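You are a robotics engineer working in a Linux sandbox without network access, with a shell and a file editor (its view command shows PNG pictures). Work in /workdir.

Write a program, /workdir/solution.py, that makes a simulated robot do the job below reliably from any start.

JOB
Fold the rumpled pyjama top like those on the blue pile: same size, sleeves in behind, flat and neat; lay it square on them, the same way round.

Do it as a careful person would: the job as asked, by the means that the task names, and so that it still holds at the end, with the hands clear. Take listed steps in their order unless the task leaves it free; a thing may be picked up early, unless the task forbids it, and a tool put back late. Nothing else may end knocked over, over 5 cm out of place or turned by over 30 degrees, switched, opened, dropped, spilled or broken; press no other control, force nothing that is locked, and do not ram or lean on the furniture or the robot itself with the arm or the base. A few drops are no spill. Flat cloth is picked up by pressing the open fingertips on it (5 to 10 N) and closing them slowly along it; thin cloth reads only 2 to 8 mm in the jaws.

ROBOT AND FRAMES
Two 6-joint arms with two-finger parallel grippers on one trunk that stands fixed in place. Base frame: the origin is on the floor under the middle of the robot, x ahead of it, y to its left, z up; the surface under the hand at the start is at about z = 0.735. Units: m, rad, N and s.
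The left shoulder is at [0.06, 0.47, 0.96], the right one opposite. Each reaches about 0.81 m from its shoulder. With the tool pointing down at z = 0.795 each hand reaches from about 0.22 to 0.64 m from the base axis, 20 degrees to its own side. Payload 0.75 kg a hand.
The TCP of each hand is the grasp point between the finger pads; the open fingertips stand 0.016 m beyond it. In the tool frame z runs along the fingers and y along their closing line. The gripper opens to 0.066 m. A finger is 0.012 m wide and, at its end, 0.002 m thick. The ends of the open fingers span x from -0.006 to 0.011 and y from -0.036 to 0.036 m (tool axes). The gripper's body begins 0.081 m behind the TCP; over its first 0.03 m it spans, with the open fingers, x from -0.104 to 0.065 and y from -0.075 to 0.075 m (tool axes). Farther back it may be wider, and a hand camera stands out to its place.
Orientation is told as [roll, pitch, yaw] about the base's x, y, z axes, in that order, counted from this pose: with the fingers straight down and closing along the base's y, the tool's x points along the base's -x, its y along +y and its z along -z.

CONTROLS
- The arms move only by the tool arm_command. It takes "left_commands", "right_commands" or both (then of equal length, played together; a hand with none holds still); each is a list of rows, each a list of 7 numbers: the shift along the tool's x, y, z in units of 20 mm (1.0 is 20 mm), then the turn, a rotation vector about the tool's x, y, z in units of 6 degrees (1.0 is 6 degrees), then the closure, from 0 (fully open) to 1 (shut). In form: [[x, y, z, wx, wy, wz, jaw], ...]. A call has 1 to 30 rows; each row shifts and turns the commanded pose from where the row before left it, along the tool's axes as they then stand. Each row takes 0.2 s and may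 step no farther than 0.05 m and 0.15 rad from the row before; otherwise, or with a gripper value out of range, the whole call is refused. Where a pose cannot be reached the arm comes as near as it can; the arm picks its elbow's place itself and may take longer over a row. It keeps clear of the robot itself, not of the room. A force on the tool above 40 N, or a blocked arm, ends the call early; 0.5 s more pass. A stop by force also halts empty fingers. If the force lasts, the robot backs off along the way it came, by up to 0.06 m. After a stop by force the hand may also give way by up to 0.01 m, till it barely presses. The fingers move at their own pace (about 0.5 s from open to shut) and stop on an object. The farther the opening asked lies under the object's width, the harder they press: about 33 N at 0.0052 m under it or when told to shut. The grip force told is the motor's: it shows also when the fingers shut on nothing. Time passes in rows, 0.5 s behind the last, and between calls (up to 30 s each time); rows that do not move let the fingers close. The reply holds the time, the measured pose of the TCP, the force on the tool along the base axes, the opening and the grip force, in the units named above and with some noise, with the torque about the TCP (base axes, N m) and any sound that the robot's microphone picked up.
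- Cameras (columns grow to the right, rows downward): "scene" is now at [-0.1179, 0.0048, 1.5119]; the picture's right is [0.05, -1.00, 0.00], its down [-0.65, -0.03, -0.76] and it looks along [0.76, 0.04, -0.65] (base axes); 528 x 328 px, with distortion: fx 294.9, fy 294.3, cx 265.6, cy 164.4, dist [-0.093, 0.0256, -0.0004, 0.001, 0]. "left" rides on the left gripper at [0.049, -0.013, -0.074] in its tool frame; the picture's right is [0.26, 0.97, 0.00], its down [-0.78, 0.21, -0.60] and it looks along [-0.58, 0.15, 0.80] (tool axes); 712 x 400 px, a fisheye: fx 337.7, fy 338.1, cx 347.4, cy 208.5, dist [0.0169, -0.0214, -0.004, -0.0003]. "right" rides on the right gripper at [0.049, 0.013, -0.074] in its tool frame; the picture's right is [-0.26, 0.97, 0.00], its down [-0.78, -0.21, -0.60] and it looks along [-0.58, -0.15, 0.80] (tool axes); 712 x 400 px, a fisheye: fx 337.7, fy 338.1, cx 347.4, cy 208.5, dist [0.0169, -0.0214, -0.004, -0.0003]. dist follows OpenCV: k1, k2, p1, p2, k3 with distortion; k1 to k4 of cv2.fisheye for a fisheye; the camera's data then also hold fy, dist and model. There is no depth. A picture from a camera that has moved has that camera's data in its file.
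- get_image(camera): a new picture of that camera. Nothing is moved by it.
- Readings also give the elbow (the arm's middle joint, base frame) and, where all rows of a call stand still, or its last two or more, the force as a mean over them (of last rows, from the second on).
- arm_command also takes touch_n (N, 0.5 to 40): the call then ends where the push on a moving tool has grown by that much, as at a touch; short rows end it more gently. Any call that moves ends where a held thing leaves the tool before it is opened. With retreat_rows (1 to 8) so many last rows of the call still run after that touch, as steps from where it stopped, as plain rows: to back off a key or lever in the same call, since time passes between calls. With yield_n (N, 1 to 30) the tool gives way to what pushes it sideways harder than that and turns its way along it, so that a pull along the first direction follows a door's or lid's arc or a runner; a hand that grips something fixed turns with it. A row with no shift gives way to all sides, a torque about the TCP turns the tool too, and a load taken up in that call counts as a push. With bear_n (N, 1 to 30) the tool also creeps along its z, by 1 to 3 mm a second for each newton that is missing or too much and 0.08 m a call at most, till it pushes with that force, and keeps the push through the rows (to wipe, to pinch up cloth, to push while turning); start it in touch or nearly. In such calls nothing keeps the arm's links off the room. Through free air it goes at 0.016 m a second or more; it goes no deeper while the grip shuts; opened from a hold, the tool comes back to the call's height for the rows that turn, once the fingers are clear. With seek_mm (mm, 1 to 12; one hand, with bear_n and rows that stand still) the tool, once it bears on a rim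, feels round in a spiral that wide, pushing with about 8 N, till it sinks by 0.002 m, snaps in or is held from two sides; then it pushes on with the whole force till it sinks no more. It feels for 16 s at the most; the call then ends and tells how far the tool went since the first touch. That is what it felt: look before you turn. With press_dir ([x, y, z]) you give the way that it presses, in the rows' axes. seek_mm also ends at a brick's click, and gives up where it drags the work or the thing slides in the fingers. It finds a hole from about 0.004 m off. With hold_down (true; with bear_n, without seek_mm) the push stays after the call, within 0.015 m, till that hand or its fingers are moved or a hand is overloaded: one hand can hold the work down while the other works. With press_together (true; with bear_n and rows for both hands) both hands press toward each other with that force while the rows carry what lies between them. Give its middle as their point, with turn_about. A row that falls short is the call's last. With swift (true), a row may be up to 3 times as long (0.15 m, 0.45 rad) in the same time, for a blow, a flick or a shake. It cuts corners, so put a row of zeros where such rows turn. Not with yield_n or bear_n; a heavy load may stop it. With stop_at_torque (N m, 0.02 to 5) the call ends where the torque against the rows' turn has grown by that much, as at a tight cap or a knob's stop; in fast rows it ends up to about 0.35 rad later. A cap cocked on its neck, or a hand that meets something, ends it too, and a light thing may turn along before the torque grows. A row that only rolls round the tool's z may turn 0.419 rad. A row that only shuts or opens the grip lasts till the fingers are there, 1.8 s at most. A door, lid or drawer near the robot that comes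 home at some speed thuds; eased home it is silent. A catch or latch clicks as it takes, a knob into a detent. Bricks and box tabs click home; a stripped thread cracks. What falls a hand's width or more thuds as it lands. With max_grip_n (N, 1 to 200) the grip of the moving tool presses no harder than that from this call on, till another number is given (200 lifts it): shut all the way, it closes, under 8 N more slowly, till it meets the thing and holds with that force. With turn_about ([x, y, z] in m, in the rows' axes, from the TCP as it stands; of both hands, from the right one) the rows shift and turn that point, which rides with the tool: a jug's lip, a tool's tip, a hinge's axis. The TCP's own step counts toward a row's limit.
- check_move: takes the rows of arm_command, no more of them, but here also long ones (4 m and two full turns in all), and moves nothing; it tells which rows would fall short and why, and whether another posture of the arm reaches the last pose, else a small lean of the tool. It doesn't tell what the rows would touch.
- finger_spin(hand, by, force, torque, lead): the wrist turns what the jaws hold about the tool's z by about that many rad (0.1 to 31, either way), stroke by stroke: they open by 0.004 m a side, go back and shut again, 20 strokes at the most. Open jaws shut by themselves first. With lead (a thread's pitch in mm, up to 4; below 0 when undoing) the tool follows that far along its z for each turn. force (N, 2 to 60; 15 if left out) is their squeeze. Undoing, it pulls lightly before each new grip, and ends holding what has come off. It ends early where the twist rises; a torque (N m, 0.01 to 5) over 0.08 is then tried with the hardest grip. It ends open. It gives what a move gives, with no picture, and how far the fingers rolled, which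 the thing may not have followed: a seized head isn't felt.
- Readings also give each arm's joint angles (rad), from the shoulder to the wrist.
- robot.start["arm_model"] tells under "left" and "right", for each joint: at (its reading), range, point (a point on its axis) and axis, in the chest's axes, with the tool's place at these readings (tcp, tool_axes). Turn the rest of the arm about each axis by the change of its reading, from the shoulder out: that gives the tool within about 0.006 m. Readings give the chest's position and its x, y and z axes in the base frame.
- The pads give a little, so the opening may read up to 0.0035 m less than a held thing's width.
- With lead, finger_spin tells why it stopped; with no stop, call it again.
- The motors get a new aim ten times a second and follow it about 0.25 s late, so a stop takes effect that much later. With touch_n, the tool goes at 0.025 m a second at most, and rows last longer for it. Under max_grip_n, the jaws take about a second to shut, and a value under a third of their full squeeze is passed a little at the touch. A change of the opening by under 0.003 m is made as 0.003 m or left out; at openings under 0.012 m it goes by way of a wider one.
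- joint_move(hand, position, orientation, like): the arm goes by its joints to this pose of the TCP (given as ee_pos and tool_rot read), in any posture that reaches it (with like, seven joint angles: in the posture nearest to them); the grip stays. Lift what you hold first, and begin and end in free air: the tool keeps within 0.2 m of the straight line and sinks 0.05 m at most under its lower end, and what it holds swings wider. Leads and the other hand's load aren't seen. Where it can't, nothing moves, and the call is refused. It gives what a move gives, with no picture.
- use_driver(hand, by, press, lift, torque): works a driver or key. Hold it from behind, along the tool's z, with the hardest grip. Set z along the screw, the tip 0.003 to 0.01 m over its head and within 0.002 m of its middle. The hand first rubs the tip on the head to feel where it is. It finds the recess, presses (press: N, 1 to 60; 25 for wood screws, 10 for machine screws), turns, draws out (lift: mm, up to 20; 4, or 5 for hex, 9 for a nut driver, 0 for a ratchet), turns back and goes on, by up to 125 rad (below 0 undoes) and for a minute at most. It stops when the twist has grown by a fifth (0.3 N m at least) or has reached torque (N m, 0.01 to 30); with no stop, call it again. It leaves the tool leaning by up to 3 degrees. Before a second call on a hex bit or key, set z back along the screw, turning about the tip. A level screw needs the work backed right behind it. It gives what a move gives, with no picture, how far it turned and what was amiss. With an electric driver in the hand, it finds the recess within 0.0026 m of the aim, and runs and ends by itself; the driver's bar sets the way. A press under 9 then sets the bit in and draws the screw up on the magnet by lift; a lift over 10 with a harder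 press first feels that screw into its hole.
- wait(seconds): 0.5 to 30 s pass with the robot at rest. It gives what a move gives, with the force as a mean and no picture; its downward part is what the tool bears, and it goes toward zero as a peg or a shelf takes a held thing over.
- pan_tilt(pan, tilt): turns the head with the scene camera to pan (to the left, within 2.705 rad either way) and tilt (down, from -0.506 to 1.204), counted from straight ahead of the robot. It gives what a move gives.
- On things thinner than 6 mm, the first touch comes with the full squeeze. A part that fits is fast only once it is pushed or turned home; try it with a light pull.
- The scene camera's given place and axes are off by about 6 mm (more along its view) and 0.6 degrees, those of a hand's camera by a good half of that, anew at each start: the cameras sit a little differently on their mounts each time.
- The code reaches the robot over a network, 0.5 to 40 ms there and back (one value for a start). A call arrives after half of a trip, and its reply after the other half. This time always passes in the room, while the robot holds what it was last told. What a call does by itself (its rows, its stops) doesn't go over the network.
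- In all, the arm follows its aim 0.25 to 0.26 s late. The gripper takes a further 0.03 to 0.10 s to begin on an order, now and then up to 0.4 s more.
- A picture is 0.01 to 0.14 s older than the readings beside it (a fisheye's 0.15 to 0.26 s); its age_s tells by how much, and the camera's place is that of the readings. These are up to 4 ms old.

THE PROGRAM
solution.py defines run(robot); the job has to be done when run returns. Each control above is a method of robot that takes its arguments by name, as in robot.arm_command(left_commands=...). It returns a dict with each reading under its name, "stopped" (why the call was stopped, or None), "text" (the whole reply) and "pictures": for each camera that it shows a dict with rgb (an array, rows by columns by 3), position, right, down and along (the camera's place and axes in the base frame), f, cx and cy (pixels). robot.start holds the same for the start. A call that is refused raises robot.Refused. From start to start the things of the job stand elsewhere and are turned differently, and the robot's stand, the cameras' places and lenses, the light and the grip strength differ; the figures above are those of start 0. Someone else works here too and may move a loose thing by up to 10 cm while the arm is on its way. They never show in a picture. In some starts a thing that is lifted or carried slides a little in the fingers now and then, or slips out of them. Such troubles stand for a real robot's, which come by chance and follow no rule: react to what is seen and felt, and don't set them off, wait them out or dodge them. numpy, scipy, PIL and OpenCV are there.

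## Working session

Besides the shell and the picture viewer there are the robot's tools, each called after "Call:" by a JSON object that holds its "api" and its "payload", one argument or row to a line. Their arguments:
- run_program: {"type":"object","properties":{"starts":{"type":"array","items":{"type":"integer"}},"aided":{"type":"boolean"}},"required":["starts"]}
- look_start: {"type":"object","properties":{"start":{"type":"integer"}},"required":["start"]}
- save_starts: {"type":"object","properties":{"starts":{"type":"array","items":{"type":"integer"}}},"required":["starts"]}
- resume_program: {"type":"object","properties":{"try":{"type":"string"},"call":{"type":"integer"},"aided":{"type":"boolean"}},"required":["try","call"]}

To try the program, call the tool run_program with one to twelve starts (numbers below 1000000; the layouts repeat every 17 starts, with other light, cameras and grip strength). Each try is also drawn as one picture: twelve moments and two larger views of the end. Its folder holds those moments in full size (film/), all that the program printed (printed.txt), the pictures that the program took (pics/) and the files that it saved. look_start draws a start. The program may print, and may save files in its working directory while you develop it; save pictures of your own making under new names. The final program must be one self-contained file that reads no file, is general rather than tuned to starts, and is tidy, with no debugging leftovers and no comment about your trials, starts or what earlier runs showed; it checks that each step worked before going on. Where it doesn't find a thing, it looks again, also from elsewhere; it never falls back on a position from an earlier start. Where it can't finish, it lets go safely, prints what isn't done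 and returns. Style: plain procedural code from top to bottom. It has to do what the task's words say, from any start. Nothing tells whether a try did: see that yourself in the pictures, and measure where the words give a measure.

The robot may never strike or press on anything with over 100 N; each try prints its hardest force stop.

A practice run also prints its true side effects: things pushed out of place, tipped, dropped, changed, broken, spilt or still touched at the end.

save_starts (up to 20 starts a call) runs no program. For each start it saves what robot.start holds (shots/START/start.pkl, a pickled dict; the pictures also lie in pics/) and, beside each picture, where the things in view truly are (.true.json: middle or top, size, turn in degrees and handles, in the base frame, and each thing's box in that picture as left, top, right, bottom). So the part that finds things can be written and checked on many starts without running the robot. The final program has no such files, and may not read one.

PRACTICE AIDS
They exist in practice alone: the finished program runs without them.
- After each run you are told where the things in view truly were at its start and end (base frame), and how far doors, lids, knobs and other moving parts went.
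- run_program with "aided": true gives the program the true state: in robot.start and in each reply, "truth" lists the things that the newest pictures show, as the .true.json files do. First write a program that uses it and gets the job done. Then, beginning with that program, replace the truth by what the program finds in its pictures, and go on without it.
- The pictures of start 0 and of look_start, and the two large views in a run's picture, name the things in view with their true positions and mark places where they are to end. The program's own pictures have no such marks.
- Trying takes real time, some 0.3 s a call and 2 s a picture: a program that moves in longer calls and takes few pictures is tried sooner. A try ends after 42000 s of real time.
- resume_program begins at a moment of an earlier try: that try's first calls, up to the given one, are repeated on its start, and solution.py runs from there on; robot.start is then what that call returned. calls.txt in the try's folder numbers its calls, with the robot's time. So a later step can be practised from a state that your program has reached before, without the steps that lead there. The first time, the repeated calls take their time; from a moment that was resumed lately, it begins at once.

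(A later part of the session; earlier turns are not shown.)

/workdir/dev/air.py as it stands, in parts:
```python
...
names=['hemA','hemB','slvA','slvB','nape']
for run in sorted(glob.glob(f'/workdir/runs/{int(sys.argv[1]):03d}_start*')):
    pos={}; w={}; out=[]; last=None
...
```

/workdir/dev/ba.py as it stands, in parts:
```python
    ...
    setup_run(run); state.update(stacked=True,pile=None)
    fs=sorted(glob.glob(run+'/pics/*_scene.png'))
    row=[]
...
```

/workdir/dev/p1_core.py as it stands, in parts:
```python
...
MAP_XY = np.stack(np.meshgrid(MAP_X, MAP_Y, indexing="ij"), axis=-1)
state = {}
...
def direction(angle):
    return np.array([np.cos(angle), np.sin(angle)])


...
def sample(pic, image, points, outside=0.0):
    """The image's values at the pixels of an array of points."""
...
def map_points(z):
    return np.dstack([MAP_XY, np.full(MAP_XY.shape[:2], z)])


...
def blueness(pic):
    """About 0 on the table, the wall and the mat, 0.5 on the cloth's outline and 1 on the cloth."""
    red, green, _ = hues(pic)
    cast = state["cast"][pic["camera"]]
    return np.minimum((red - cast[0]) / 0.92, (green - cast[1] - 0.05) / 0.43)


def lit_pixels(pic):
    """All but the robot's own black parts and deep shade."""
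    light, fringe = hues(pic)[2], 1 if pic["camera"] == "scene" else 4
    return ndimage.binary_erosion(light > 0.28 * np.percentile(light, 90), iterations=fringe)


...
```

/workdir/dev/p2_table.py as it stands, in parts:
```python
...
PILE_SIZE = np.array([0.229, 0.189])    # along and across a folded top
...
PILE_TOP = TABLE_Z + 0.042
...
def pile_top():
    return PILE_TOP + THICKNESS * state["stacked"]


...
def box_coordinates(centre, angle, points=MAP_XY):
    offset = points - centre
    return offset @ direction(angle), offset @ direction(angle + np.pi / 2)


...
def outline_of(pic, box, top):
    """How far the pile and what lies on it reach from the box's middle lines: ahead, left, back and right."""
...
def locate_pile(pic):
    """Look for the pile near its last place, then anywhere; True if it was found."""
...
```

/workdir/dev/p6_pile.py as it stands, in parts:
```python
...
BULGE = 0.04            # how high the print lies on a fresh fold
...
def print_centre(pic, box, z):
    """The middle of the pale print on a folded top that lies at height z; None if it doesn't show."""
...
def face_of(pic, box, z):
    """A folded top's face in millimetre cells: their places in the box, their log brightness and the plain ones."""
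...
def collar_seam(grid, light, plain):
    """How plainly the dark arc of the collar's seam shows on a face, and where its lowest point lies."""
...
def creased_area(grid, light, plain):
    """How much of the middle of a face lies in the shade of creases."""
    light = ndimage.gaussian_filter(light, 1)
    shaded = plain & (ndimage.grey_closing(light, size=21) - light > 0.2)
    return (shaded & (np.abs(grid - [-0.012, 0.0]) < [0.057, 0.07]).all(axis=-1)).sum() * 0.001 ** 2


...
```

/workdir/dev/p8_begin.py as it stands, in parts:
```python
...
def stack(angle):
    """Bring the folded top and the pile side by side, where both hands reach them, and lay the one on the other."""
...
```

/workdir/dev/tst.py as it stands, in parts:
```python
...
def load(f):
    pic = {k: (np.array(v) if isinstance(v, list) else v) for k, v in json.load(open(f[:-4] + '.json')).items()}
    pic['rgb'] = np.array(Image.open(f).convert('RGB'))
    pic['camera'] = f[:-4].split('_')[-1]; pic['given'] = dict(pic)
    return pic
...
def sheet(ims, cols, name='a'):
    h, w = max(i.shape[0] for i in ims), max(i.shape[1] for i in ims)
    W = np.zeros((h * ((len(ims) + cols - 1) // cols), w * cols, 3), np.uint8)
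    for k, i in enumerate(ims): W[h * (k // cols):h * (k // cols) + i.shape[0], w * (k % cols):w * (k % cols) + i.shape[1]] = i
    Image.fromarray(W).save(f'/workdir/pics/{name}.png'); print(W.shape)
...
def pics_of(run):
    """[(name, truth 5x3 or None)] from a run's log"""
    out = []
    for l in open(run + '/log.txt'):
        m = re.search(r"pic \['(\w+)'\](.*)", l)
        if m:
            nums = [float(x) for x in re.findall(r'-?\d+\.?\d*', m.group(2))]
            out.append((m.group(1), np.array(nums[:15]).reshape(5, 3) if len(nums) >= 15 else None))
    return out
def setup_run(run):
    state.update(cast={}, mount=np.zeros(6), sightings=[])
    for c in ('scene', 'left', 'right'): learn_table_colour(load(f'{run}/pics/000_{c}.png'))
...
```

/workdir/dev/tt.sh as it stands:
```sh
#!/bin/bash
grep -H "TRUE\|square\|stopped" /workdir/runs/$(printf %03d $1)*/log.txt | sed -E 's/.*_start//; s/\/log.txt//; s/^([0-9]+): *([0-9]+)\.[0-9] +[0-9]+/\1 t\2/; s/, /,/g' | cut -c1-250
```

View /workdir/pics/a.png

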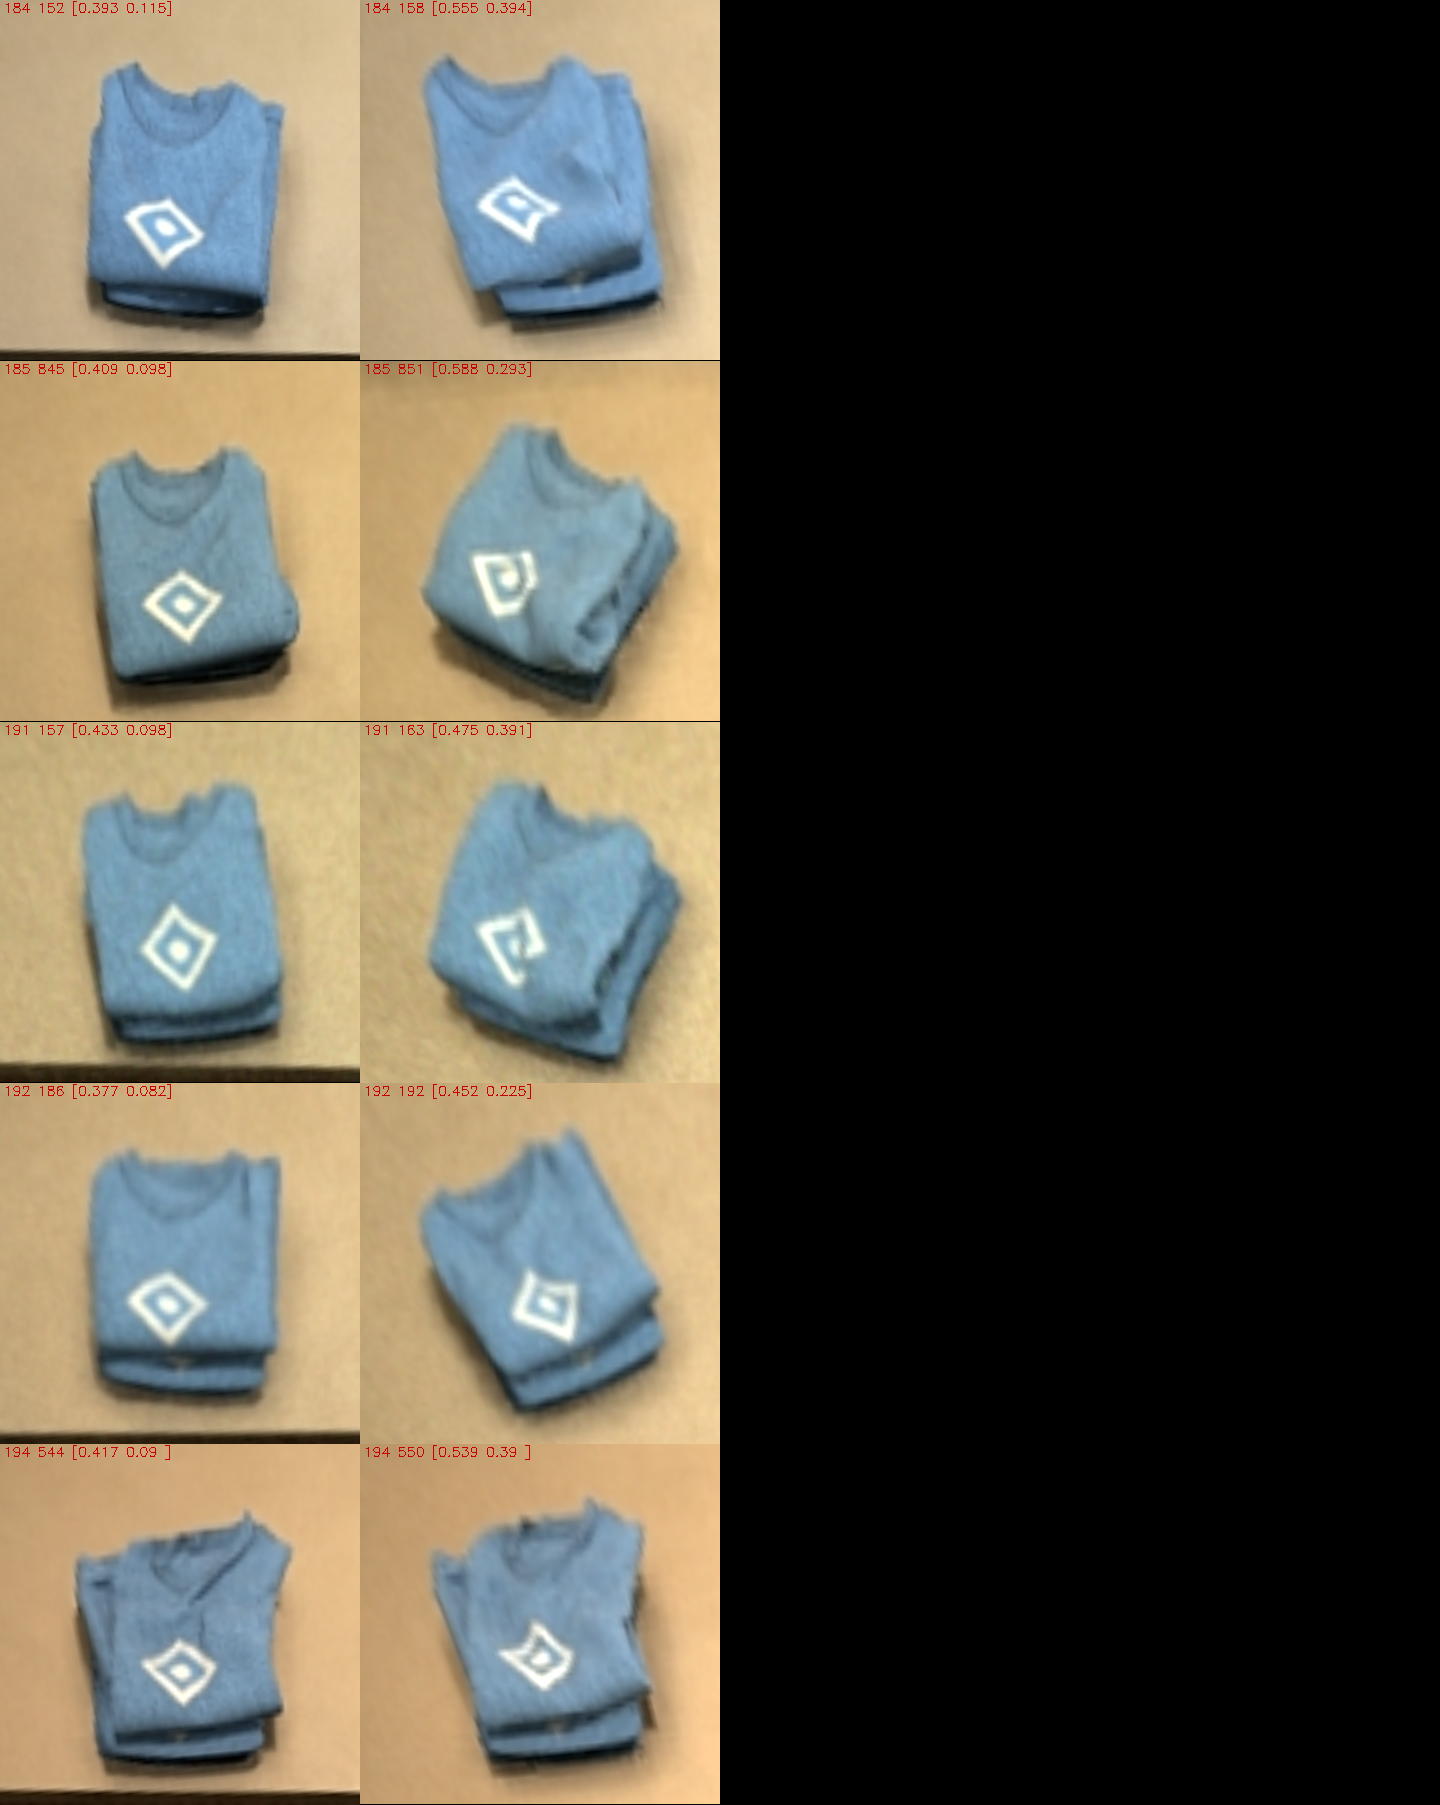

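View /workdir/runs/052_start184/film.png

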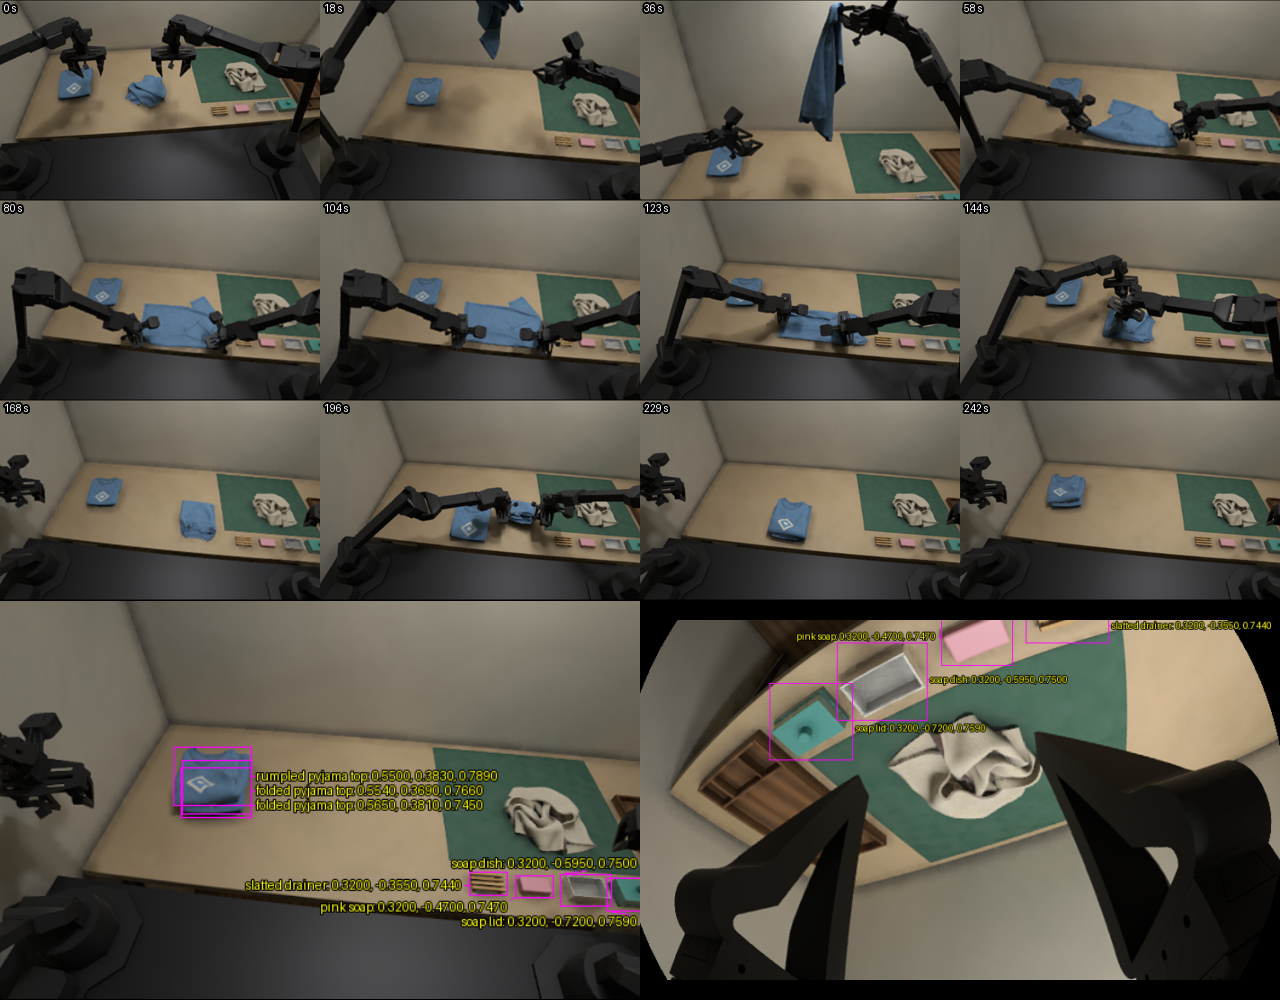

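```bash
cd /workdir/dev; cat tst.py; cat > truth52.py <<'EOF'
import numpy as np
# start: top centre, hem0, hem1, cuff0, cuff1, neck, pile centre, pile yaw
T={184:([.55,.383],[.632,.44],[.651,.362],[.652,.416],[.554,.369],-80),
186:([.517,.372],[.629,.389],[.601,.325],[.617,.331],[.534,.365],-107),
187:([.367,.326],[.46,.345],[.464,.288],[.468,.306],[.389,.322],-97),
188:([.523,.413],[.63,.43],[.601,.383],[.633,.4],[.544,.413],-98),
189:([.423,.444],[.52,.434],[.476,.353],[.497,.372],[.437,.443],-123),
190:([.416,.339],[.484,.404],[.523,.315],[.518,.356],[.432,.348],-79),
191:([.451,.381],[.553,.403],[.53,.321],[.549,.342],[.453,.375],-107),
192:([.468,.238],[.516,.295],[.576,.254],[.552,.29],[.466,.238],-65),
193:([.506,.384],[.594,.419],[.582,.341],[.607,.348],[.528,.381],-100),
194:([.567,.402],[.626,.463],[.674,.396],[.669,.394],[.562,.414],-83),
195:([.437,.416],[.547,.463],[.527,.383],[.546,.399],[.452,.411],-88)}
def rel(s):
    c,h0,h1,n,p,y=T[s]; a=np.radians(y+90); A=np.array([[np.cos(a),np.sin(a)],[-np.sin(a),np.cos(a)]])
    return [np.round(A@(np.array(q)-p)*1000).astype(int) for q in (c,n,h0,h1)]
if __name__=='__main__':
    for s in T: print(s,*rel(s))
EOF
python3 truth52.py; grep -H -E " over |square|TRUE" ../runs/049*/log.txt | sed -E 's/.*_start//; s/\/log.txt//; s/, /,/g' | sed -E 's/\[\[[-0-9,]+\],\[[-0-9,]+\],(\[[-0-9,]+\]),\[[-0-9,]+\]\]$/\1/' | cut -c1-200
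```

```text
import sys, json, glob, pickle, numpy as np, cv2
from PIL import Image
np.set_printoptions(precision=3, suppress=True, linewidth=200)
for _f in sorted(glob.glob('/workdir/dev/p[0-9]_*.py')): exec(compile(open(_f).read(), _f, 'exec'))
def load(f):
    pic = {k: (np.array(v) if isinstance(v, list) else v) for k, v in json.load(open(f[:-4] + '.json')).items()}
    pic['rgb'] = np.array(Image.open(f).convert('RGB'))
    pic['camera'] = f[:-4].split('_')[-1]; pic['given'] = dict(pic)
    return pic
def setup(start):
    st = pickle.load(open(f'/workdir/shots/{start}/start.pkl', 'rb'))
    state.update(cast={}, mount=np.zeros(6), sightings=[])
    P = {}
    for c, p in st['pictures'].items():
        P[c] = dict(p, camera=c); learn_table_colour(P[c])
    return P
def sheet(ims, cols, name='a'):
    h, w = max(i.shape[0] for i in ims), max(i.shape[1] for i in ims)
    W = np.zeros((h * ((len(ims) + cols - 1) // cols), w * cols, 3), np.uint8)
    for k, i in enumerate(ims): W[h * (k // cols):h * (k // cols) + i.shape[0], w * (k % cols):w * (k % cols) + i.shape[1]] = i
    Image.fromarray(W).save(f'/workdir/pics/{name}.png'); print(W.shape)
def outline(img, m, col=(255, 0, 0)):
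    img = np.ascontiguousarray(img).astype(np.uint8)
    cv2.drawContours(img, cv2.findContours(m.astype(np.uint8), cv2.RETR_LIST, cv2.CHAIN_APPROX_NONE)[0], -1, col, 1)
    return img
import re, os
def pics_of(run):
    """[(name, truth 5x3 or None)] from a run's log"""
    out = []
    for l in open(run + '/log.txt'):
        m = re.search(r"pic \['(\w+)'\](.*)", l)
        if m:
            nums = [float(x) for x in re.findall(r'-?\d+\.?\d*', m.group(2))]
            out.append((m.group(1), np.array(nums[:15]).reshape(5, 3) if len(nums) >= 15 else None))
    return out
def setup_run(run):
    state.update(cast={}, mount=np.zeros(6), sightings=[])
    for c in ('scene', 'left', 'right'): learn_table_colour(load(f'{run}/pics/000_{c}.png'))
COL = [(255,0,0),(255,128,0),(0,255,0),(255,255,0),(255,0,255)]
def marked(pic, T, gain=1.0):
    im = np.clip(pic['rgb'] * gain, 0, 255).astype(np.uint8).copy()
    if T is not None:
        for k, q in enumerate(project(pic, T)): cv2.circle(im, tuple(int(v) for v in q), 2 if pic['camera'] == 'scene' else 5, COL[k], -1)
    return im
def top_view(pic, T=None, z=0.74, x=(0.2, 0.8), y=(-0.4, 0.3), cell=0.00125):
    g = np.stack(np.meshgrid(np.arange(x[1], x[0], -cell), np.arange(y[1], y[0], -cell), [z], indexing='ij'), -1)[:, :, 0]
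    im = sample(pic, pic['rgb'], g); im = np.clip(im * min(2.2, 200 / np.percentile(im, 85)), 0, 255).astype(np.uint8)
    if T is not None:
        for k, q in enumerate(T): cv2.circle(im, (int((y[1] - q[1]) / cell), int((x[1] - q[0]) / cell)), 3, COL[k], -1)
    return im
def map_image(pic, z=0.738, points=None):
    im = sample(pic, pic['rgb'], map_points(z) if points is None else points)
    return np.clip(im * min(2.5, 200 / np.percentile(im, 88)), 0, 255).astype(np.uint8)
def cellxy(p): return np.round((np.asarray(p)[..., ::-1] - MAP_XY[0, 0, ::-1]) / CELL).astype(np.int32)
def draw_fit(im, fit, folded=(), col=(255, 0, 0)):
    cv2.polylines(im, [cellxy(on_top(fit, [(s * a, b) for s in (1, -1) for (a, b), _ in half_shape(s, folded)[::s]]))], True, col, 1)
def upright(im, text=''):
    im = np.ascontiguousarray(im[::-1, ::-1][50:, 130:520])
    for k, t in enumerate(text.split('\n')): cv2.putText(im, t, (3, 13 + 14 * k), 0, 0.42, (0, 0, 0))
    return im
def shows(fit): return f"{fit['score']:.2f} s{fit['scale'].round(2)}\n" + '\n'.join(' '.join(f"{n[:3]}{fit['shows'].get((n, s), 0):.1f}" for n in ('neck', 'shoulder', 'sleeve', 'side', 'hem')) for s in (1, -1))

def run_view(run, name, z=0.738):
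    state.update(pickle.load(open(run + '/state.pkl', 'rb')))
    pic = remounted(load(f'{run}/pics/{name}.png'), state['mount'])
    mask, blue = cloth_map(pic, z); hidden = pile_shadow(pic, state['pile'], z, 0.012)
    mask = largest(ndimage.binary_opening(mask & ~hidden, np.ones((3, 3))))
    return dict(pic=pic, mask=mask, print=print_map(mask, blue), hidden=hidden, z=z)
184 [-2 14] [105  29] [89 56] [ 94 -24]
186 [-18   2] [89 -8] [84 51] [ 76 -19]
187 [-22   1] [80 -6] [68 31] [ 79 -25]
188 [-21  -3] [90  0] [83 29] [ 61 -22]
189 [-12  -7] [ 89 -27] [75 38] [ 82 -54]
190 [-17  -6] [86 -9] [62 45] [ 83 -50]
191 [-4  5] [101  -3] [87 56] [ 89 -29]
192 [ 2 -1] [100  11] [69 31] [106 -32]
193 [-22  -1] [ 84 -19] [58 49] [ 60 -30]
194 [  4 -13] [104 -33] [69 41] [109 -32]
195 [-15   6] [ 94 -15] [97 49] [ 74 -31]
136: 283.9  4303 over 0.014 -0.005 [0,0,0,0,0,0,0]
136: 290.6  4424 over 0.0 -0.008 [0,0,0,0,0,0,0]
136: 294.1  4469 TRUE wiped centre [-22,-3,14] top 46 corners [[-122,-79,13],[-110,97,7],[61,-105,2],[80,78,24]] neck [80,-11,13] hem [56,77,16] [68,-64,11] 0.25
136: 313.9  4549 square [-0.012  0.019] 0.0 [-4,-2,-8,-8,-5,-4,-2]
136: 319.6  4554 TRUE laid centre [-22,-3,14] top 38 corners [[-122,-79,12],[-110,97,7],[61,-105,3],[80,79,23]] neck [80,-10,8] hem [57,77,16] [68,-64,12] 0.25
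136: 331.1  4663 TRUE end centre [-23,1,13] top 41 corners [[-116,-83,19],[-112,99,5],[64,-103,9],[79,84,26]] neck [79,-3,6] hem [58,83,16] [68,-61,13] 0.26
137: 205.1  3367 over -0.003 0.001 [0,0,0,0,0,0,0]
137: 208.8  3456 TRUE wiped centre [-14,-6,15] top 42 corners [[-103,-96,17],[-98,81,13],[89,90,5],[90,-83,8]] neck [80,-12,12] hem [75,37,8] [86,-20,10] 0.25
137: 227.5  3584 square [-0.004  0.002] 0.0 [-2,-1,0,-1,-2,-2,-2]
137: 233.1  3589 TRUE laid centre [-13,-6,14] top 41 corners [[-103,-96,17],[-98,81,13],[89,91,5],[91,-84,6]] neck [80,-12,13] hem [75,38,7] [86,-20,10] 0.25
137: 246.1  3816 TRUE end centre [-12,-3,13] top 41 corners [[-103,-91,20],[-95,84,18],[89,91,2],[91,-84,5]] neck [83,-12,12] hem [78,40,5] [87,-18,10] 0.25
139: 383.5  4978 over 0.005 0.0 [0,0,0,0,0,0,0]
139: 387.1  5035 TRUE wiped centre [-7,0,14] top 48 corners [[-104,-77,18],[-90,97,17],[78,-102,7],[106,67,11]] neck [87,-33,22] hem [90,31,18] [95,-38,20] 0.25
139: 406.9  5142 square [-0.005 -0.003] 0.0 [-1,0,1,0,-1,-2,0]
139: 412.5  5147 TRUE laid centre [-7,0,14] top 43 corners [[-104,-77,19],[-90,97,18],[78,-102,7],[107,68,6]] neck [92,-31,14] hem [90,30,18] [97,-39,15] 0.25
139: 424.5  5269 TRUE end centre [-6,3,13] top 38 corners [[-97,-78,17],[-91,102,15],[78,-104,7],[108,68,8]] neck [92,-28,12] hem [89,35,16] [97,-40,11] 0.25
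140: 226.8  3797 over 0.002 0.009 [0,0,0,0,0,1,2]
140: 230.4  3866 TRUE wiped centre [6,1,14] top 48 corners [[-92,90,14],[-77,-86,16],[102,-82,14],[117,87,5]] neck [105,-10,16] hem [94,37,10] [111,-9,14] 0.25
140: 250.0  4006 square [ 0.007 -0.002] 0.0 [0,-1,0,-1,0,1,1]
140: 601.1  6946 over 0.003 0.005 [0,0,0,0,0,0,0]
140: 604.7  6997 TRUE wiped centre [-1,1,13] top 45 corners [[-98,90,7],[-89,-87,11],[86,-91,3],[101,80,7]] neck [104,2,13] hem [90,47,20] [93,-38,15] 0.25
140: 624.6  7084 square [0.007 0.007] 0.0 [0,-1,0,0,0,0,-1]
140: 630.2  7089 TRUE laid centre [0,1,13] top 35 corners [[-97,89,8],[-88,-87,12],[90,-89,15],[96,85,30]] neck [105,3,9] hem [93,48,15] [94,-38,12] 0.26
140: 642.5  7220 TRUE end centre [1,3,12] top 37 corners [[-95,92,6],[-88,-84,17],[88,-92,3],[97,86,32]] neck [105,5,9] hem [93,49,15] [94,-37,11] 0.26
141: 286.6  4200 over -0.022 -0.012 [0,0,0,0,0,0,0]
141: 295.2  4393 over -0.002 -0.002 [0,0,0,0,0,0,0]
141: 298.7  4428 TRUE wiped centre [-13,-8,13] top 43 corners [[-110,-91,6],[-97,95,10],[88,-87,29],[102,62,6]] neck [98,-23,3] hem [92,39,8] [66,-57,12] 0.27
141: 318.4  4482 square [-0.005  0.001] 0.0 [-1,-1,-2,-3,-5,-7,-8]
141: 323.9  4487 TRUE laid centre [-12,-8,13] top 37 corners [[-110,-91,7],[-97,95,11],[89,-88,27],[102,63,4]] neck [99,-23,1] hem [92,39,6] [66,-57,12] 0.27
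141: 335.2  4591 TRUE end centre [-11,-6,12] top 38 corners [[-108,-91,10],[-98,95,11],[93,-81,26],[101,68,4]] neck [100,-17,1] hem [91,43,6] [67,-54,11] 0.27
143: 218.3  3674 over 0.019 0.002 [0,0,0,0,0,0,0]
143: 226.9  3881 over 0.013 -0.0 [0,0,0,0,0,0,0]
143: 235.4  4061 over 0.006 0.001 [0,0,0,0,0,0,0]
143: 239.0  4113 TRUE wiped centre [-14,3,14] top 37 corners [[-117,89,1],[-92,-89,18],[79,-84,14],[86,104,19]] neck [96,23,6] hem [76,61,11] [81,-31,9] 0.27
143: 258.6  4209 square [-0.005  0.022] 0.0 [0,-1,-1,-2,-2,-4,-2]
143: 264.1  4214 TRUE laid centre [-14,3,14] top 37 corners [[-117,89,1],[-92,-89,18],[81,-83,14],[87,103,19]] neck [96,23,5] hem [76,61,11] [81,-30,8] 0.27
143: 277.2  4380 TRUE end centre [-12,8,13] top 45 corners [[-115,91,3],[-88,-80,32],[83,-79,20],[88,109,7]] neck [98,30,1] hem [78,67,9] [80,-28,6] 0.27
144: 200.3  2991 over 0.001 0.003 [0,0,0,0,0,0,0]
144: 204.1  3056 TRUE wiped centre [-19,5,17] top 51 corners [[-116,-54,25],[-93,99,6],[56,-98,4],[92,70,7]] neck [90,-8,6] hem [76,29,10] [73,-28,10] 0.24
144: 223.2  3189 square [-0.005  0.016] 0.0 [-4,-2,-4,-2,-2,0,0]
144: 228.7  3195 TRUE laid centre [-18,5,16] top 45 corners [[-116,-54,25],[-93,99,6],[56,-98,3],[91,77,21]] neck [90,-7,1] hem [77,29,10] [74,-28,9] 0.24
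144: 241.4  3468 TRUE end centre [-18,7,15] top 43 corners [[-121,-40,21],[-94,100,5],[57,-98,1],[91,81,18]] neck [90,-3,1] hem [78,33,9] [74,-25,10] 0.25
146: 210.7  3338 over 0.01 0.004 [0,0,0,0,0,0,0]
146: 214.2  3417 TRUE wiped centre [-13,5,14] top 39 corners [[-115,-67,17],[-86,103,13],[80,-80,16],[88,85,12]] neck [88,-4,21] hem [80,4,15] [78,-19,13] 0.24
146: 234.0  3538 square [-0.001  0.011] 0.0 [-1,-2,0,0,-2,-4,-3]
146: 239.4  3544 TRUE laid centre [-13,5,14] top 39 corners [[-115,-67,17],[-86,103,13],[80,-80,16],[88,85,10]] neck [89,-4,20] hem [80,4,15] [78,-19,13] 0.24
146: 251.3  3772 TRUE end centre [-13,6,13] top 38 corners [[-112,-67,23],[-87,103,15],[82,-83,10],[89,86,14]] neck [92,1,17] hem [80,5,15] [78,-17,12] 0.25
148: 218.6  3320 over -0.008 -0.004 [0,0,0,0,0,1,1]
148: 222.2  3389 TRUE wiped centre [-15,-4,13] top 47 corners [[-105,-94,19],[-100,82,13],[92,-81,21],[97,81,10]] neck [82,3,19] hem [72,36,6] [81,-18,10] 0.26
148: 240.6  3514 square [-0.007 -0.001] 0.0 [0,0,0,0,0,0,0]
148: 246.1  3520 TRUE laid centre [-14,-5,13] top 38 corners [[-104,-94,19],[-100,82,14],[93,-83,19],[97,81,10]] neck [83,3,18] hem [72,36,5] [81,-18,9] 0.26
148: 258.4  3745 TRUE end centre [-12,-2,12] top 39 corners [[-103,-93,23],[-101,83,11],[94,-86,16],[94,88,16]] neck [86,3,15] hem [77,39,5] [82,-18,8] 0.27
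149: 218.3  3354 over -0.002 0.007 [0,0,0,0,0,0,0]
149: 221.9  3435 TRUE wiped centre [-6,-1,15] top 49 corners [[-94,-89,20],[-92,85,13],[83,-89,12],[100,87,15]] neck [92,-7,14] hem [93,35,15] [90,-26,10] 0.25
149: 241.6  3566 square [0.005 0.005] 0.0 [-2,-2,-2,-1,-2,-2,-2]
149: 247.1  3572 TRUE laid centre [-5,-2,15] top 39 corners [[-94,-90,18],[-91,85,15],[85,-91,2],[100,87,15]] neck [95,-6,12] hem [94,36,13] [91,-25,8] 0.25
149: 259.9  3802 TRUE end centre [190,211,13] top 44 corners [[68,229,8],[178,88,30],[223,343,13],[316,189,2]] neck [274,268,11] hem [248,298,13] [281,246,8] 0.25
150: 201.4  3088 over -0.003 0.006 [0,0,0,0,0,0,0]
150: 205.0  3171 TRUE wiped centre [-9,-3,14] top 41 corners [[-99,80,6],[-94,-92,18],[86,92,10],[94,-85,13]] neck [94,-4,17] hem [76,36,16] [91,-26,12] 0.25
150: 225.4  3309 square [0.002 0.004] 0.0 [-2,-1,0,-2,-2,-2,0]
150: 230.9  3315 TRUE laid centre [-9,-3,14] top 39 corners [[-99,80,6],[-94,-92,18],[85,92,10],[94,-85,12]] neck [95,-3,14] hem [77,36,16] [91,-26,11] 0.26
150: 243.9  3608 TRUE end centre [-5,4,12] top 42 corners [[-99,88,7],[-90,-84,25],[89,100,-4],[96,-88,9]] neck [100,8,9] hem [81,48,14] [94,-24,10] 0.26
152: 214.0  3600 over 0.012 -0.014 [0,0,0,0,0,0,0]
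152: 222.3  3939 over 0.003 0.0 [0,0,0,0,0,0,0]
152: 225.9  4003 TRUE wiped centre [-1,4,13] top 46 corners [[-94,92,6],[-90,-90,17],[90,98,11],[102,-76,11]] neck [100,16,20] hem [81,50,17] [93,-21,11] 0.25
152: 245.8  4114 square [-0.     0.006] 0.0 [-1,0,0,1,1,0,0]
152: 251.2  4119 TRUE laid centre [0,3,13] top 34 corners [[-94,92,6],[-90,-91,15],[89,99,9],[101,-78,9]] neck [105,13,12] hem [82,49,17] [93,-21,11] 0.26
152: 263.8  4276 TRUE end centre [1,6,13] top 41 corners [[-95,92,7],[-86,-88,24],[90,102,8],[103,-78,8]] neck [106,15,10] hem [82,53,17] [94,-20,10] 0.26
```

```bash
cd /workdir/dev; cat > lays.py <<'EOF'
# helper: for every lay of a run: (survey picture before the lift, held pictures, check picture)
from tst import *
def arms_away(pic):
    return sample(pic, lit_pixels(pic), map_points(0.78)[75:150, 150:370]).mean() > 0.93
def lays_of(run):
    cache = '/tmp/lays_' + os.path.basename(run) + '.pkl'
    if os.path.exists(cache): return pickle.load(open(cache, 'rb'))
    setup_run(run); state.update(stacked=False, pile=None); out = []; cur = None
    for f in sorted(glob.glob(run + '/pics/*_scene.png'))[1:]:
        pic = load(f)
        if abs(pic['along'][2] + np.sin(0.85)) > 0.03: continue
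        if not arms_away(pic):
            if cur: cur['between'].append(f)
            continue
        blue = sample(pic, blueness(pic), map_points(0.76)) > 0.6
        near = lambda c: blue[np.linalg.norm(MAP_XY - c, axis=-1) < 0.07].mean()
        pile_near, packet = near([0.41, 0.1]) > 0.6 and blue[MAP_XY[..., 1] > 0.27].mean() < 0.01, near([0.44, -0.135]) > 0.6
        if pile_near and packet: cur = dict(bare=f, between=[])
        elif pile_near and cur: out.append(dict(cur, check=f)); cur = None
        else: cur = None
    pickle.dump(out, open(cache, 'wb'))
    return out
def measure(run, lay):
    setup_run(run); state.update(stacked=False, pile={'centre': np.array([0.4, 0.1]), 'angle': 0.0})
    a, pic = load(lay['bare']), load(lay['check'])
    locate_pile(a); pile = state['pile']
    pr, col, bare = print_centre(a, pile, PILE_TOP), collar_seam(*face_of(a, pile, PILE_TOP)), outline_of(a, pile, PILE_TOP)
    state['stacked'] = True
    spot = print_centre(pic, pile, PILE_TOP + BULGE); face = face_of(pic, pile, PILE_TOP + BULGE / 2); seam, collar = collar_seam(*face)
    return dict(a=a, pic=pic, pile=pile, print=None if spot is None or pr is None else np.array(box_coordinates(pr, pile['angle'], spot)) * 1000, collar=(collar - col[1]) * 1000, seam=seam / col[0],
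                over=(outline_of(pic, pile, pile_top()) - bare) * 1000, bare=bare * 1000, crease=creased_area(*face) * 1e6)
def pile_view(pic, pile, z, r=0.16, cell=0.001):
    g = np.stack(np.meshgrid(np.arange(r, -r, -cell), np.arange(r, -r, -cell), indexing='ij'), -1)
    p = pile['centre'] + g @ np.stack([direction(pile['angle']), direction(pile['angle'] + np.pi / 2)])
    im = sample(pic, pic['rgb'], np.dstack([p, np.full(g.shape[:2], z)]))
    im = np.clip(im * min(2.2, 200 / np.percentile(im, 85)), 0, 255).astype(np.uint8).copy()
    h = np.round((r - PILE_SIZE[::-1] / 2) / cell).astype(int); H = np.round((r + PILE_SIZE[::-1] / 2) / cell).astype(int)
    cv2.rectangle(im, tuple(h.tolist()), tuple(H.tolist()), (255, 0, 0), 1)
    return im
if __name__ == '__main__':
    ims = []
    for run in sorted(glob.glob(f'/workdir/runs/{int(sys.argv[1]):03d}_start*')):
        for lay in lays_of(run):
            m = measure(run, lay)
            print(run[-3:], lay['check'][-13:-10], len(lay['between']), 'print', m['print'] is not None and m['print'].round(), 'collar', m['collar'].round(), round(m['seam'], 2), 'crease', round(m['crease']), 'over', m['over'].mean(axis=1).round(), m['over'].max(axis=1).round())
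            if not ims: ims.append(pile_view(m['a'], m['pile'], PILE_TOP))
            im = pile_view(m['pic'], m['pile'], PILE_TOP + 0.015); cv2.putText(im, run[-3:] + ' ' + lay['check'][-13:-10], (3, 12), 0, 0.45, (200, 0, 0)); ims.append(im)
    sheet(ims, 5)
EOF
time python3 lays.py 52
```

```text
Traceback (most recent call last):
  File "/workdir/dev/lays.py", line 44, in <module>
    m = measure(run, lay)
  File "/workdir/dev/lays.py", line 26, in measure
    locate_pile(a); pile = state['pile']
    ~~~~~~~~~~~^^^
  File "/workdir/dev/p2_table.py", line 132, in locate_pile
    note('pile', pile)
    ^^^^
NameError: name 'note' is not defined. Did you mean: 'None'?

real	0m1.700s
user	0m1.440s
sys	0m0.259s
```

View /workdir/pics/a.png

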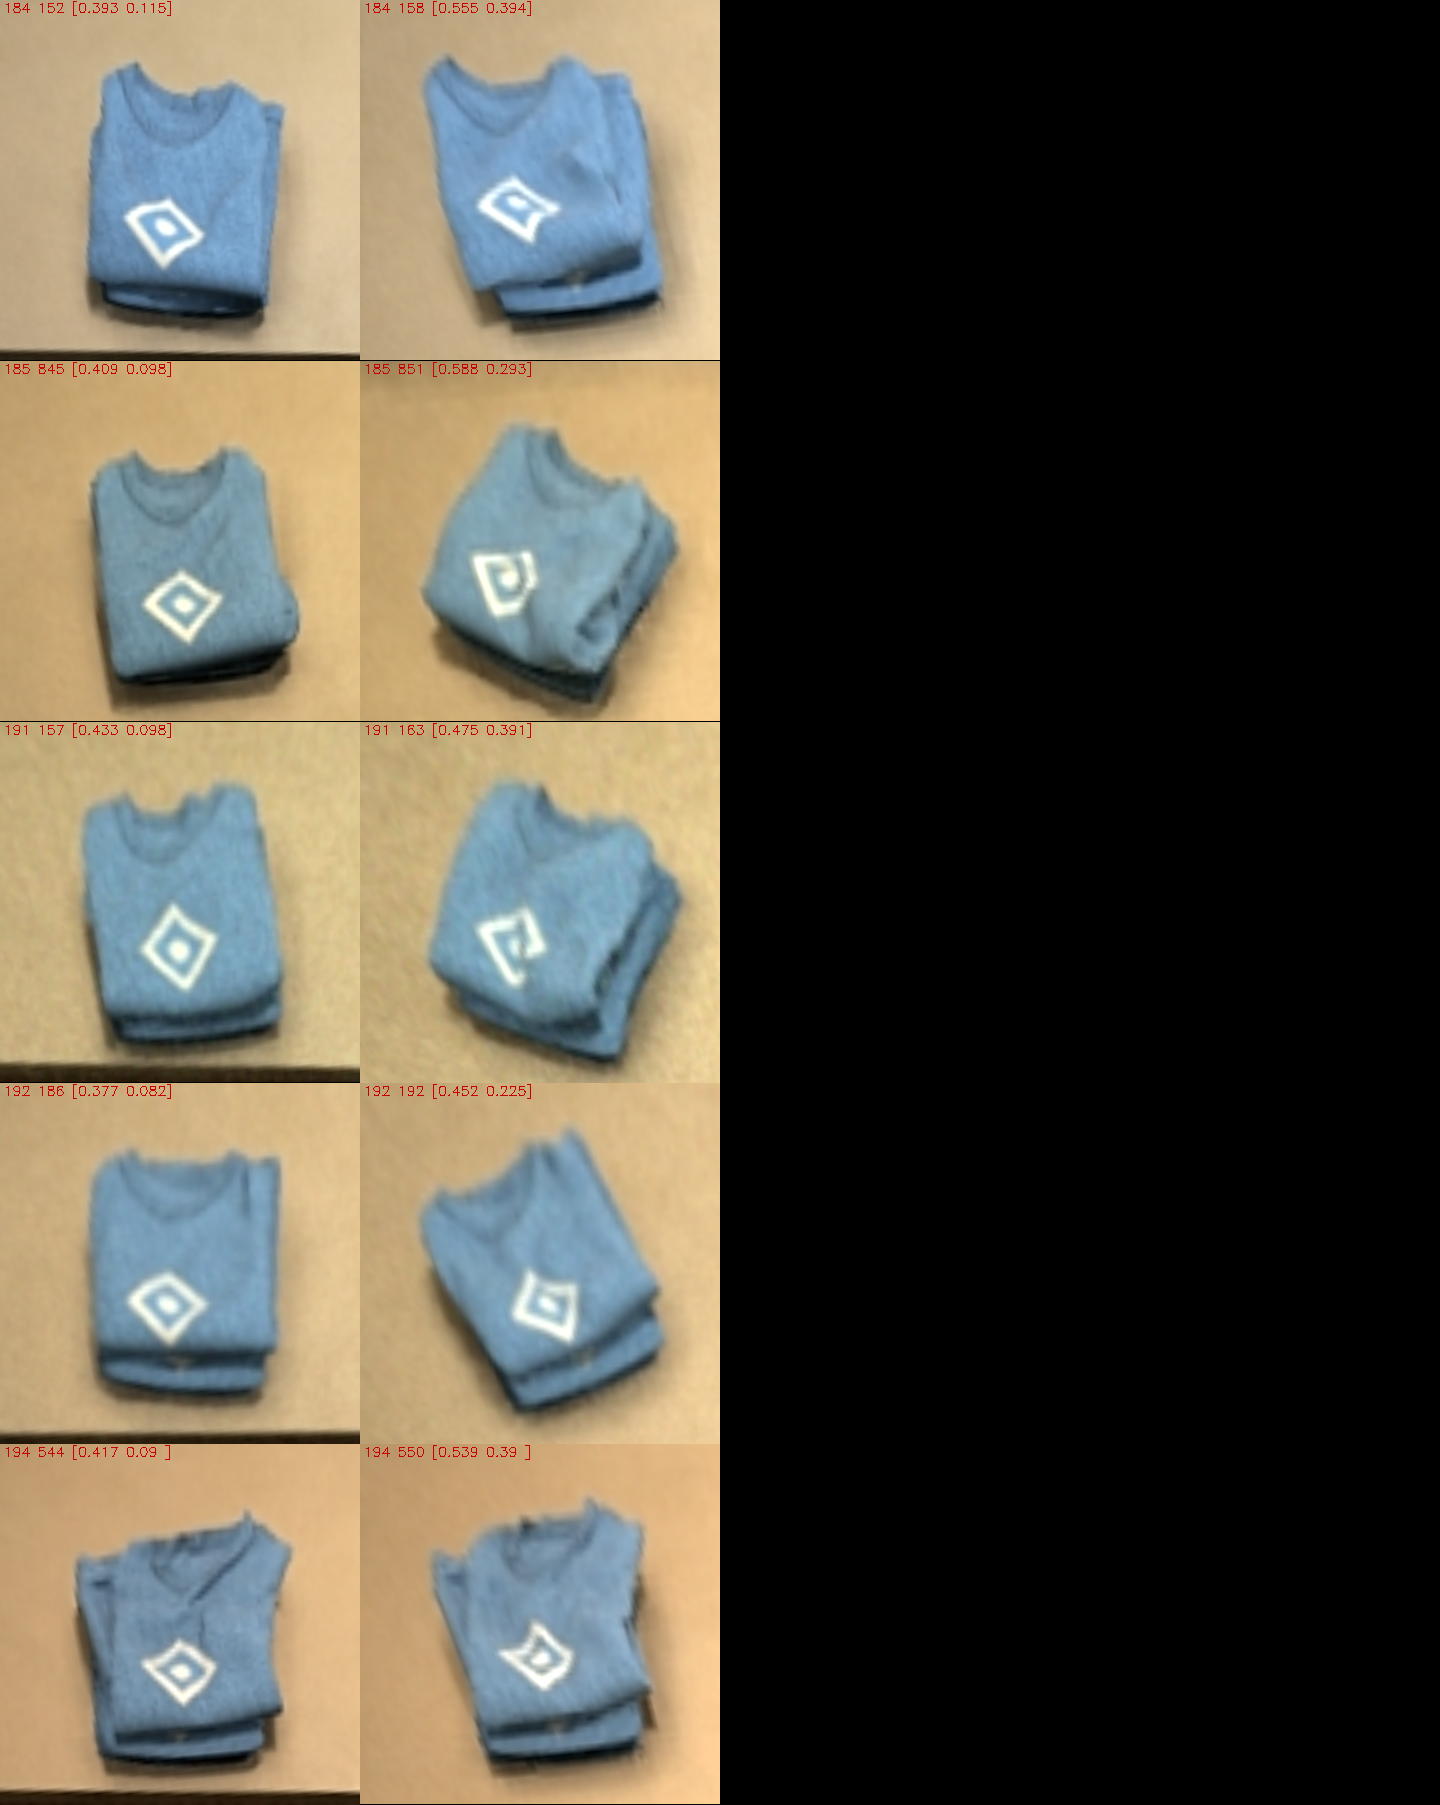

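```bash
cd /workdir/dev; sed -i 's/^from tst import \*$/from tst import *\nimport tst; tst.note = lambda *a: None/' lays.py; time python3 lays.py 52
```

```text
184 151 2 print [ 1. 15.] collar [-1.  9.] 0.92 crease 0 over [ 8.  6. -1.  1.] [22.  9.  0.  2.]
185 145 1 print [ 5. 29.] collar [-14. -31.] 0.61 crease 2000 over [-13.   6.  -2.  -7.] [-12.  11.   0.  -0.]
185 844 2 print [0. 8.] collar [-4.  6.] 0.86 crease 0 over [  7.  -1. -14.   2.] [ 14.   0. -12.  15.]
186 140 1 print [ 1. -7.] collar [-7. 36.] 0.58 crease 1211 over [  0.   2. -13.  -1.] [  5.   8. -10.   7.]
187 140 1 print [ 4. -1.] collar [-11.  21.] 0.53 crease 1387 over [-8. -2. -8. -2.] [-6.  0. -4.  7.]
188 159 3 print [-6. 21.] collar [-3.  7.] 0.79 crease 0 over [ 6.  3. -9.  4.] [20.  5. -8.  8.]
189 162 3 print [-6. -6.] collar [ -4. -17.] 0.96 crease 0 over [10.  1. -3. 13.] [22.  4.  0. 15.]
190 146 1 print [-1. -2.] collar [-19. -40.] 0.65 crease 2149 over [-10.  -2.  -3.   5.] [-6.  3. -1. 21.]
191 141 1 print [ 3. 12.] collar [  4. -23.] 0.73 crease 234 over [-3.  5. -1. -2.] [4. 9. 0. 1.]
192 185 2 print [ 2. 13.] collar [ 6. 12.] 0.77 crease 0 over [14.  6. -0.  3.] [21. 10.  0.  7.]
193 155 2 print [ -0. -12.] collar [-14. -24.] 0.87 crease 1517 over [-1.  7. -1.  8.] [ 6. 12.  0. 12.]
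193 475 2 print [-16. -16.] collar [-17. -18.] 0.91 crease 0 over [-1. -0. -3.  5.] [12.  3.  0. 10.]
194 292 3 print [-8. 29.] collar [-12.  -1.] 0.63 crease 2 over [-4.  3.  2.  8.] [ 4. 12. 10. 18.]
194 526 1 print [ 9. 14.] collar [-7. 28.] 0.85 crease 1209 over [-1.  3.  0. -1.] [ 6. 24.  2.  2.]
195 208 1 print [-5.  6.] collar [-18. -40.] 0.55 crease 1362 over [-4. 11. -3. -7.] [ 2. 13. -0.  0.]
(1280, 1600, 3)
real	0m28.985s
user	0m24.188s
sys	0m4.016s
```

```bash
cd /workdir/dev; rm /tmp/lays_*.pkl; sed -i 's/map_points(0.78)\[75:150, 150:370\]).mean() > 0.93/map_points(0.78)[100:280, 200:450]).mean() > 0.97/' lays.py; time python3 lays.py 52
```

```text
184 151 2 print [ 1. 15.] collar [-1.  9.] 0.92 crease 0 over [ 8.  6. -1.  1.] [22.  9.  0.  2.]
185 158 2 print [-2. 24.] collar [-5. -7.] 0.8 crease 0 over [ 3.  8. -1. -2.] [18. 12.  3. -1.]
185 844 2 print [0. 8.] collar [-4.  6.] 0.86 crease 0 over [  7.  -1. -14.   2.] [ 14.   0. -12.  15.]
186 154 2 print [-2. -5.] collar [3. 2.] 0.75 crease 0 over [ 13.   6. -13.   2.] [ 24.  11. -12.   6.]
187 153 2 print [-1. -1.] collar [-3.  1.] 0.85 crease 0 over [  1.  -2. -10.   4.] [ 6. -1. -6.  6.]
188 159 3 print [-6. 21.] collar [-3.  7.] 0.79 crease 0 over [ 6.  3. -9.  4.] [20.  5. -8.  8.]
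189 162 3 print [-6. -6.] collar [ -4. -17.] 0.96 crease 0 over [10.  1. -3. 13.] [22.  4.  0. 15.]
190 164 3 print [-3.  7.] collar [ 3. -6.] 0.73 crease 0 over [ 9.  3. -4.  6.] [18.  8. -2.  9.]
191 156 2 print [4. 8.] collar [11. 11.] 0.65 crease 0 over [19.  4. -0. -1.] [26.  7.  1.  1.]
192 185 2 print [ 2. 13.] collar [ 6. 12.] 0.77 crease 0 over [14.  6. -0.  3.] [21. 10.  0.  7.]
193 168 3 print [ -5. -13.] collar [  0. -30.] 0.7 crease 0 over [14.  8. -1. 12.] [23. 12.  0. 17.]
193 475 2 print [-16. -16.] collar [-17. -18.] 0.91 crease 0 over [-1. -0. -3.  5.] [12.  3.  0. 10.]
194 292 3 print [-8. 29.] collar [-12.  -1.] 0.63 crease 2 over [-4.  3.  2.  8.] [ 4. 12. 10. 18.]
194 543 3 print [ 7. -8.] collar [  3. -20.] 0.68 crease 165 over [10.  3. -0. 10.] [22. 10.  0. 16.]
195 220 2 print [-7.  6.] collar [ -2. -18.] 0.77 crease 0 over [ 9. 10. -4.  0.] [14. 13. -0.  2.]
(1280, 1600, 3)
real	0m22.367s
user	0m20.020s
sys	0m2.780s
```

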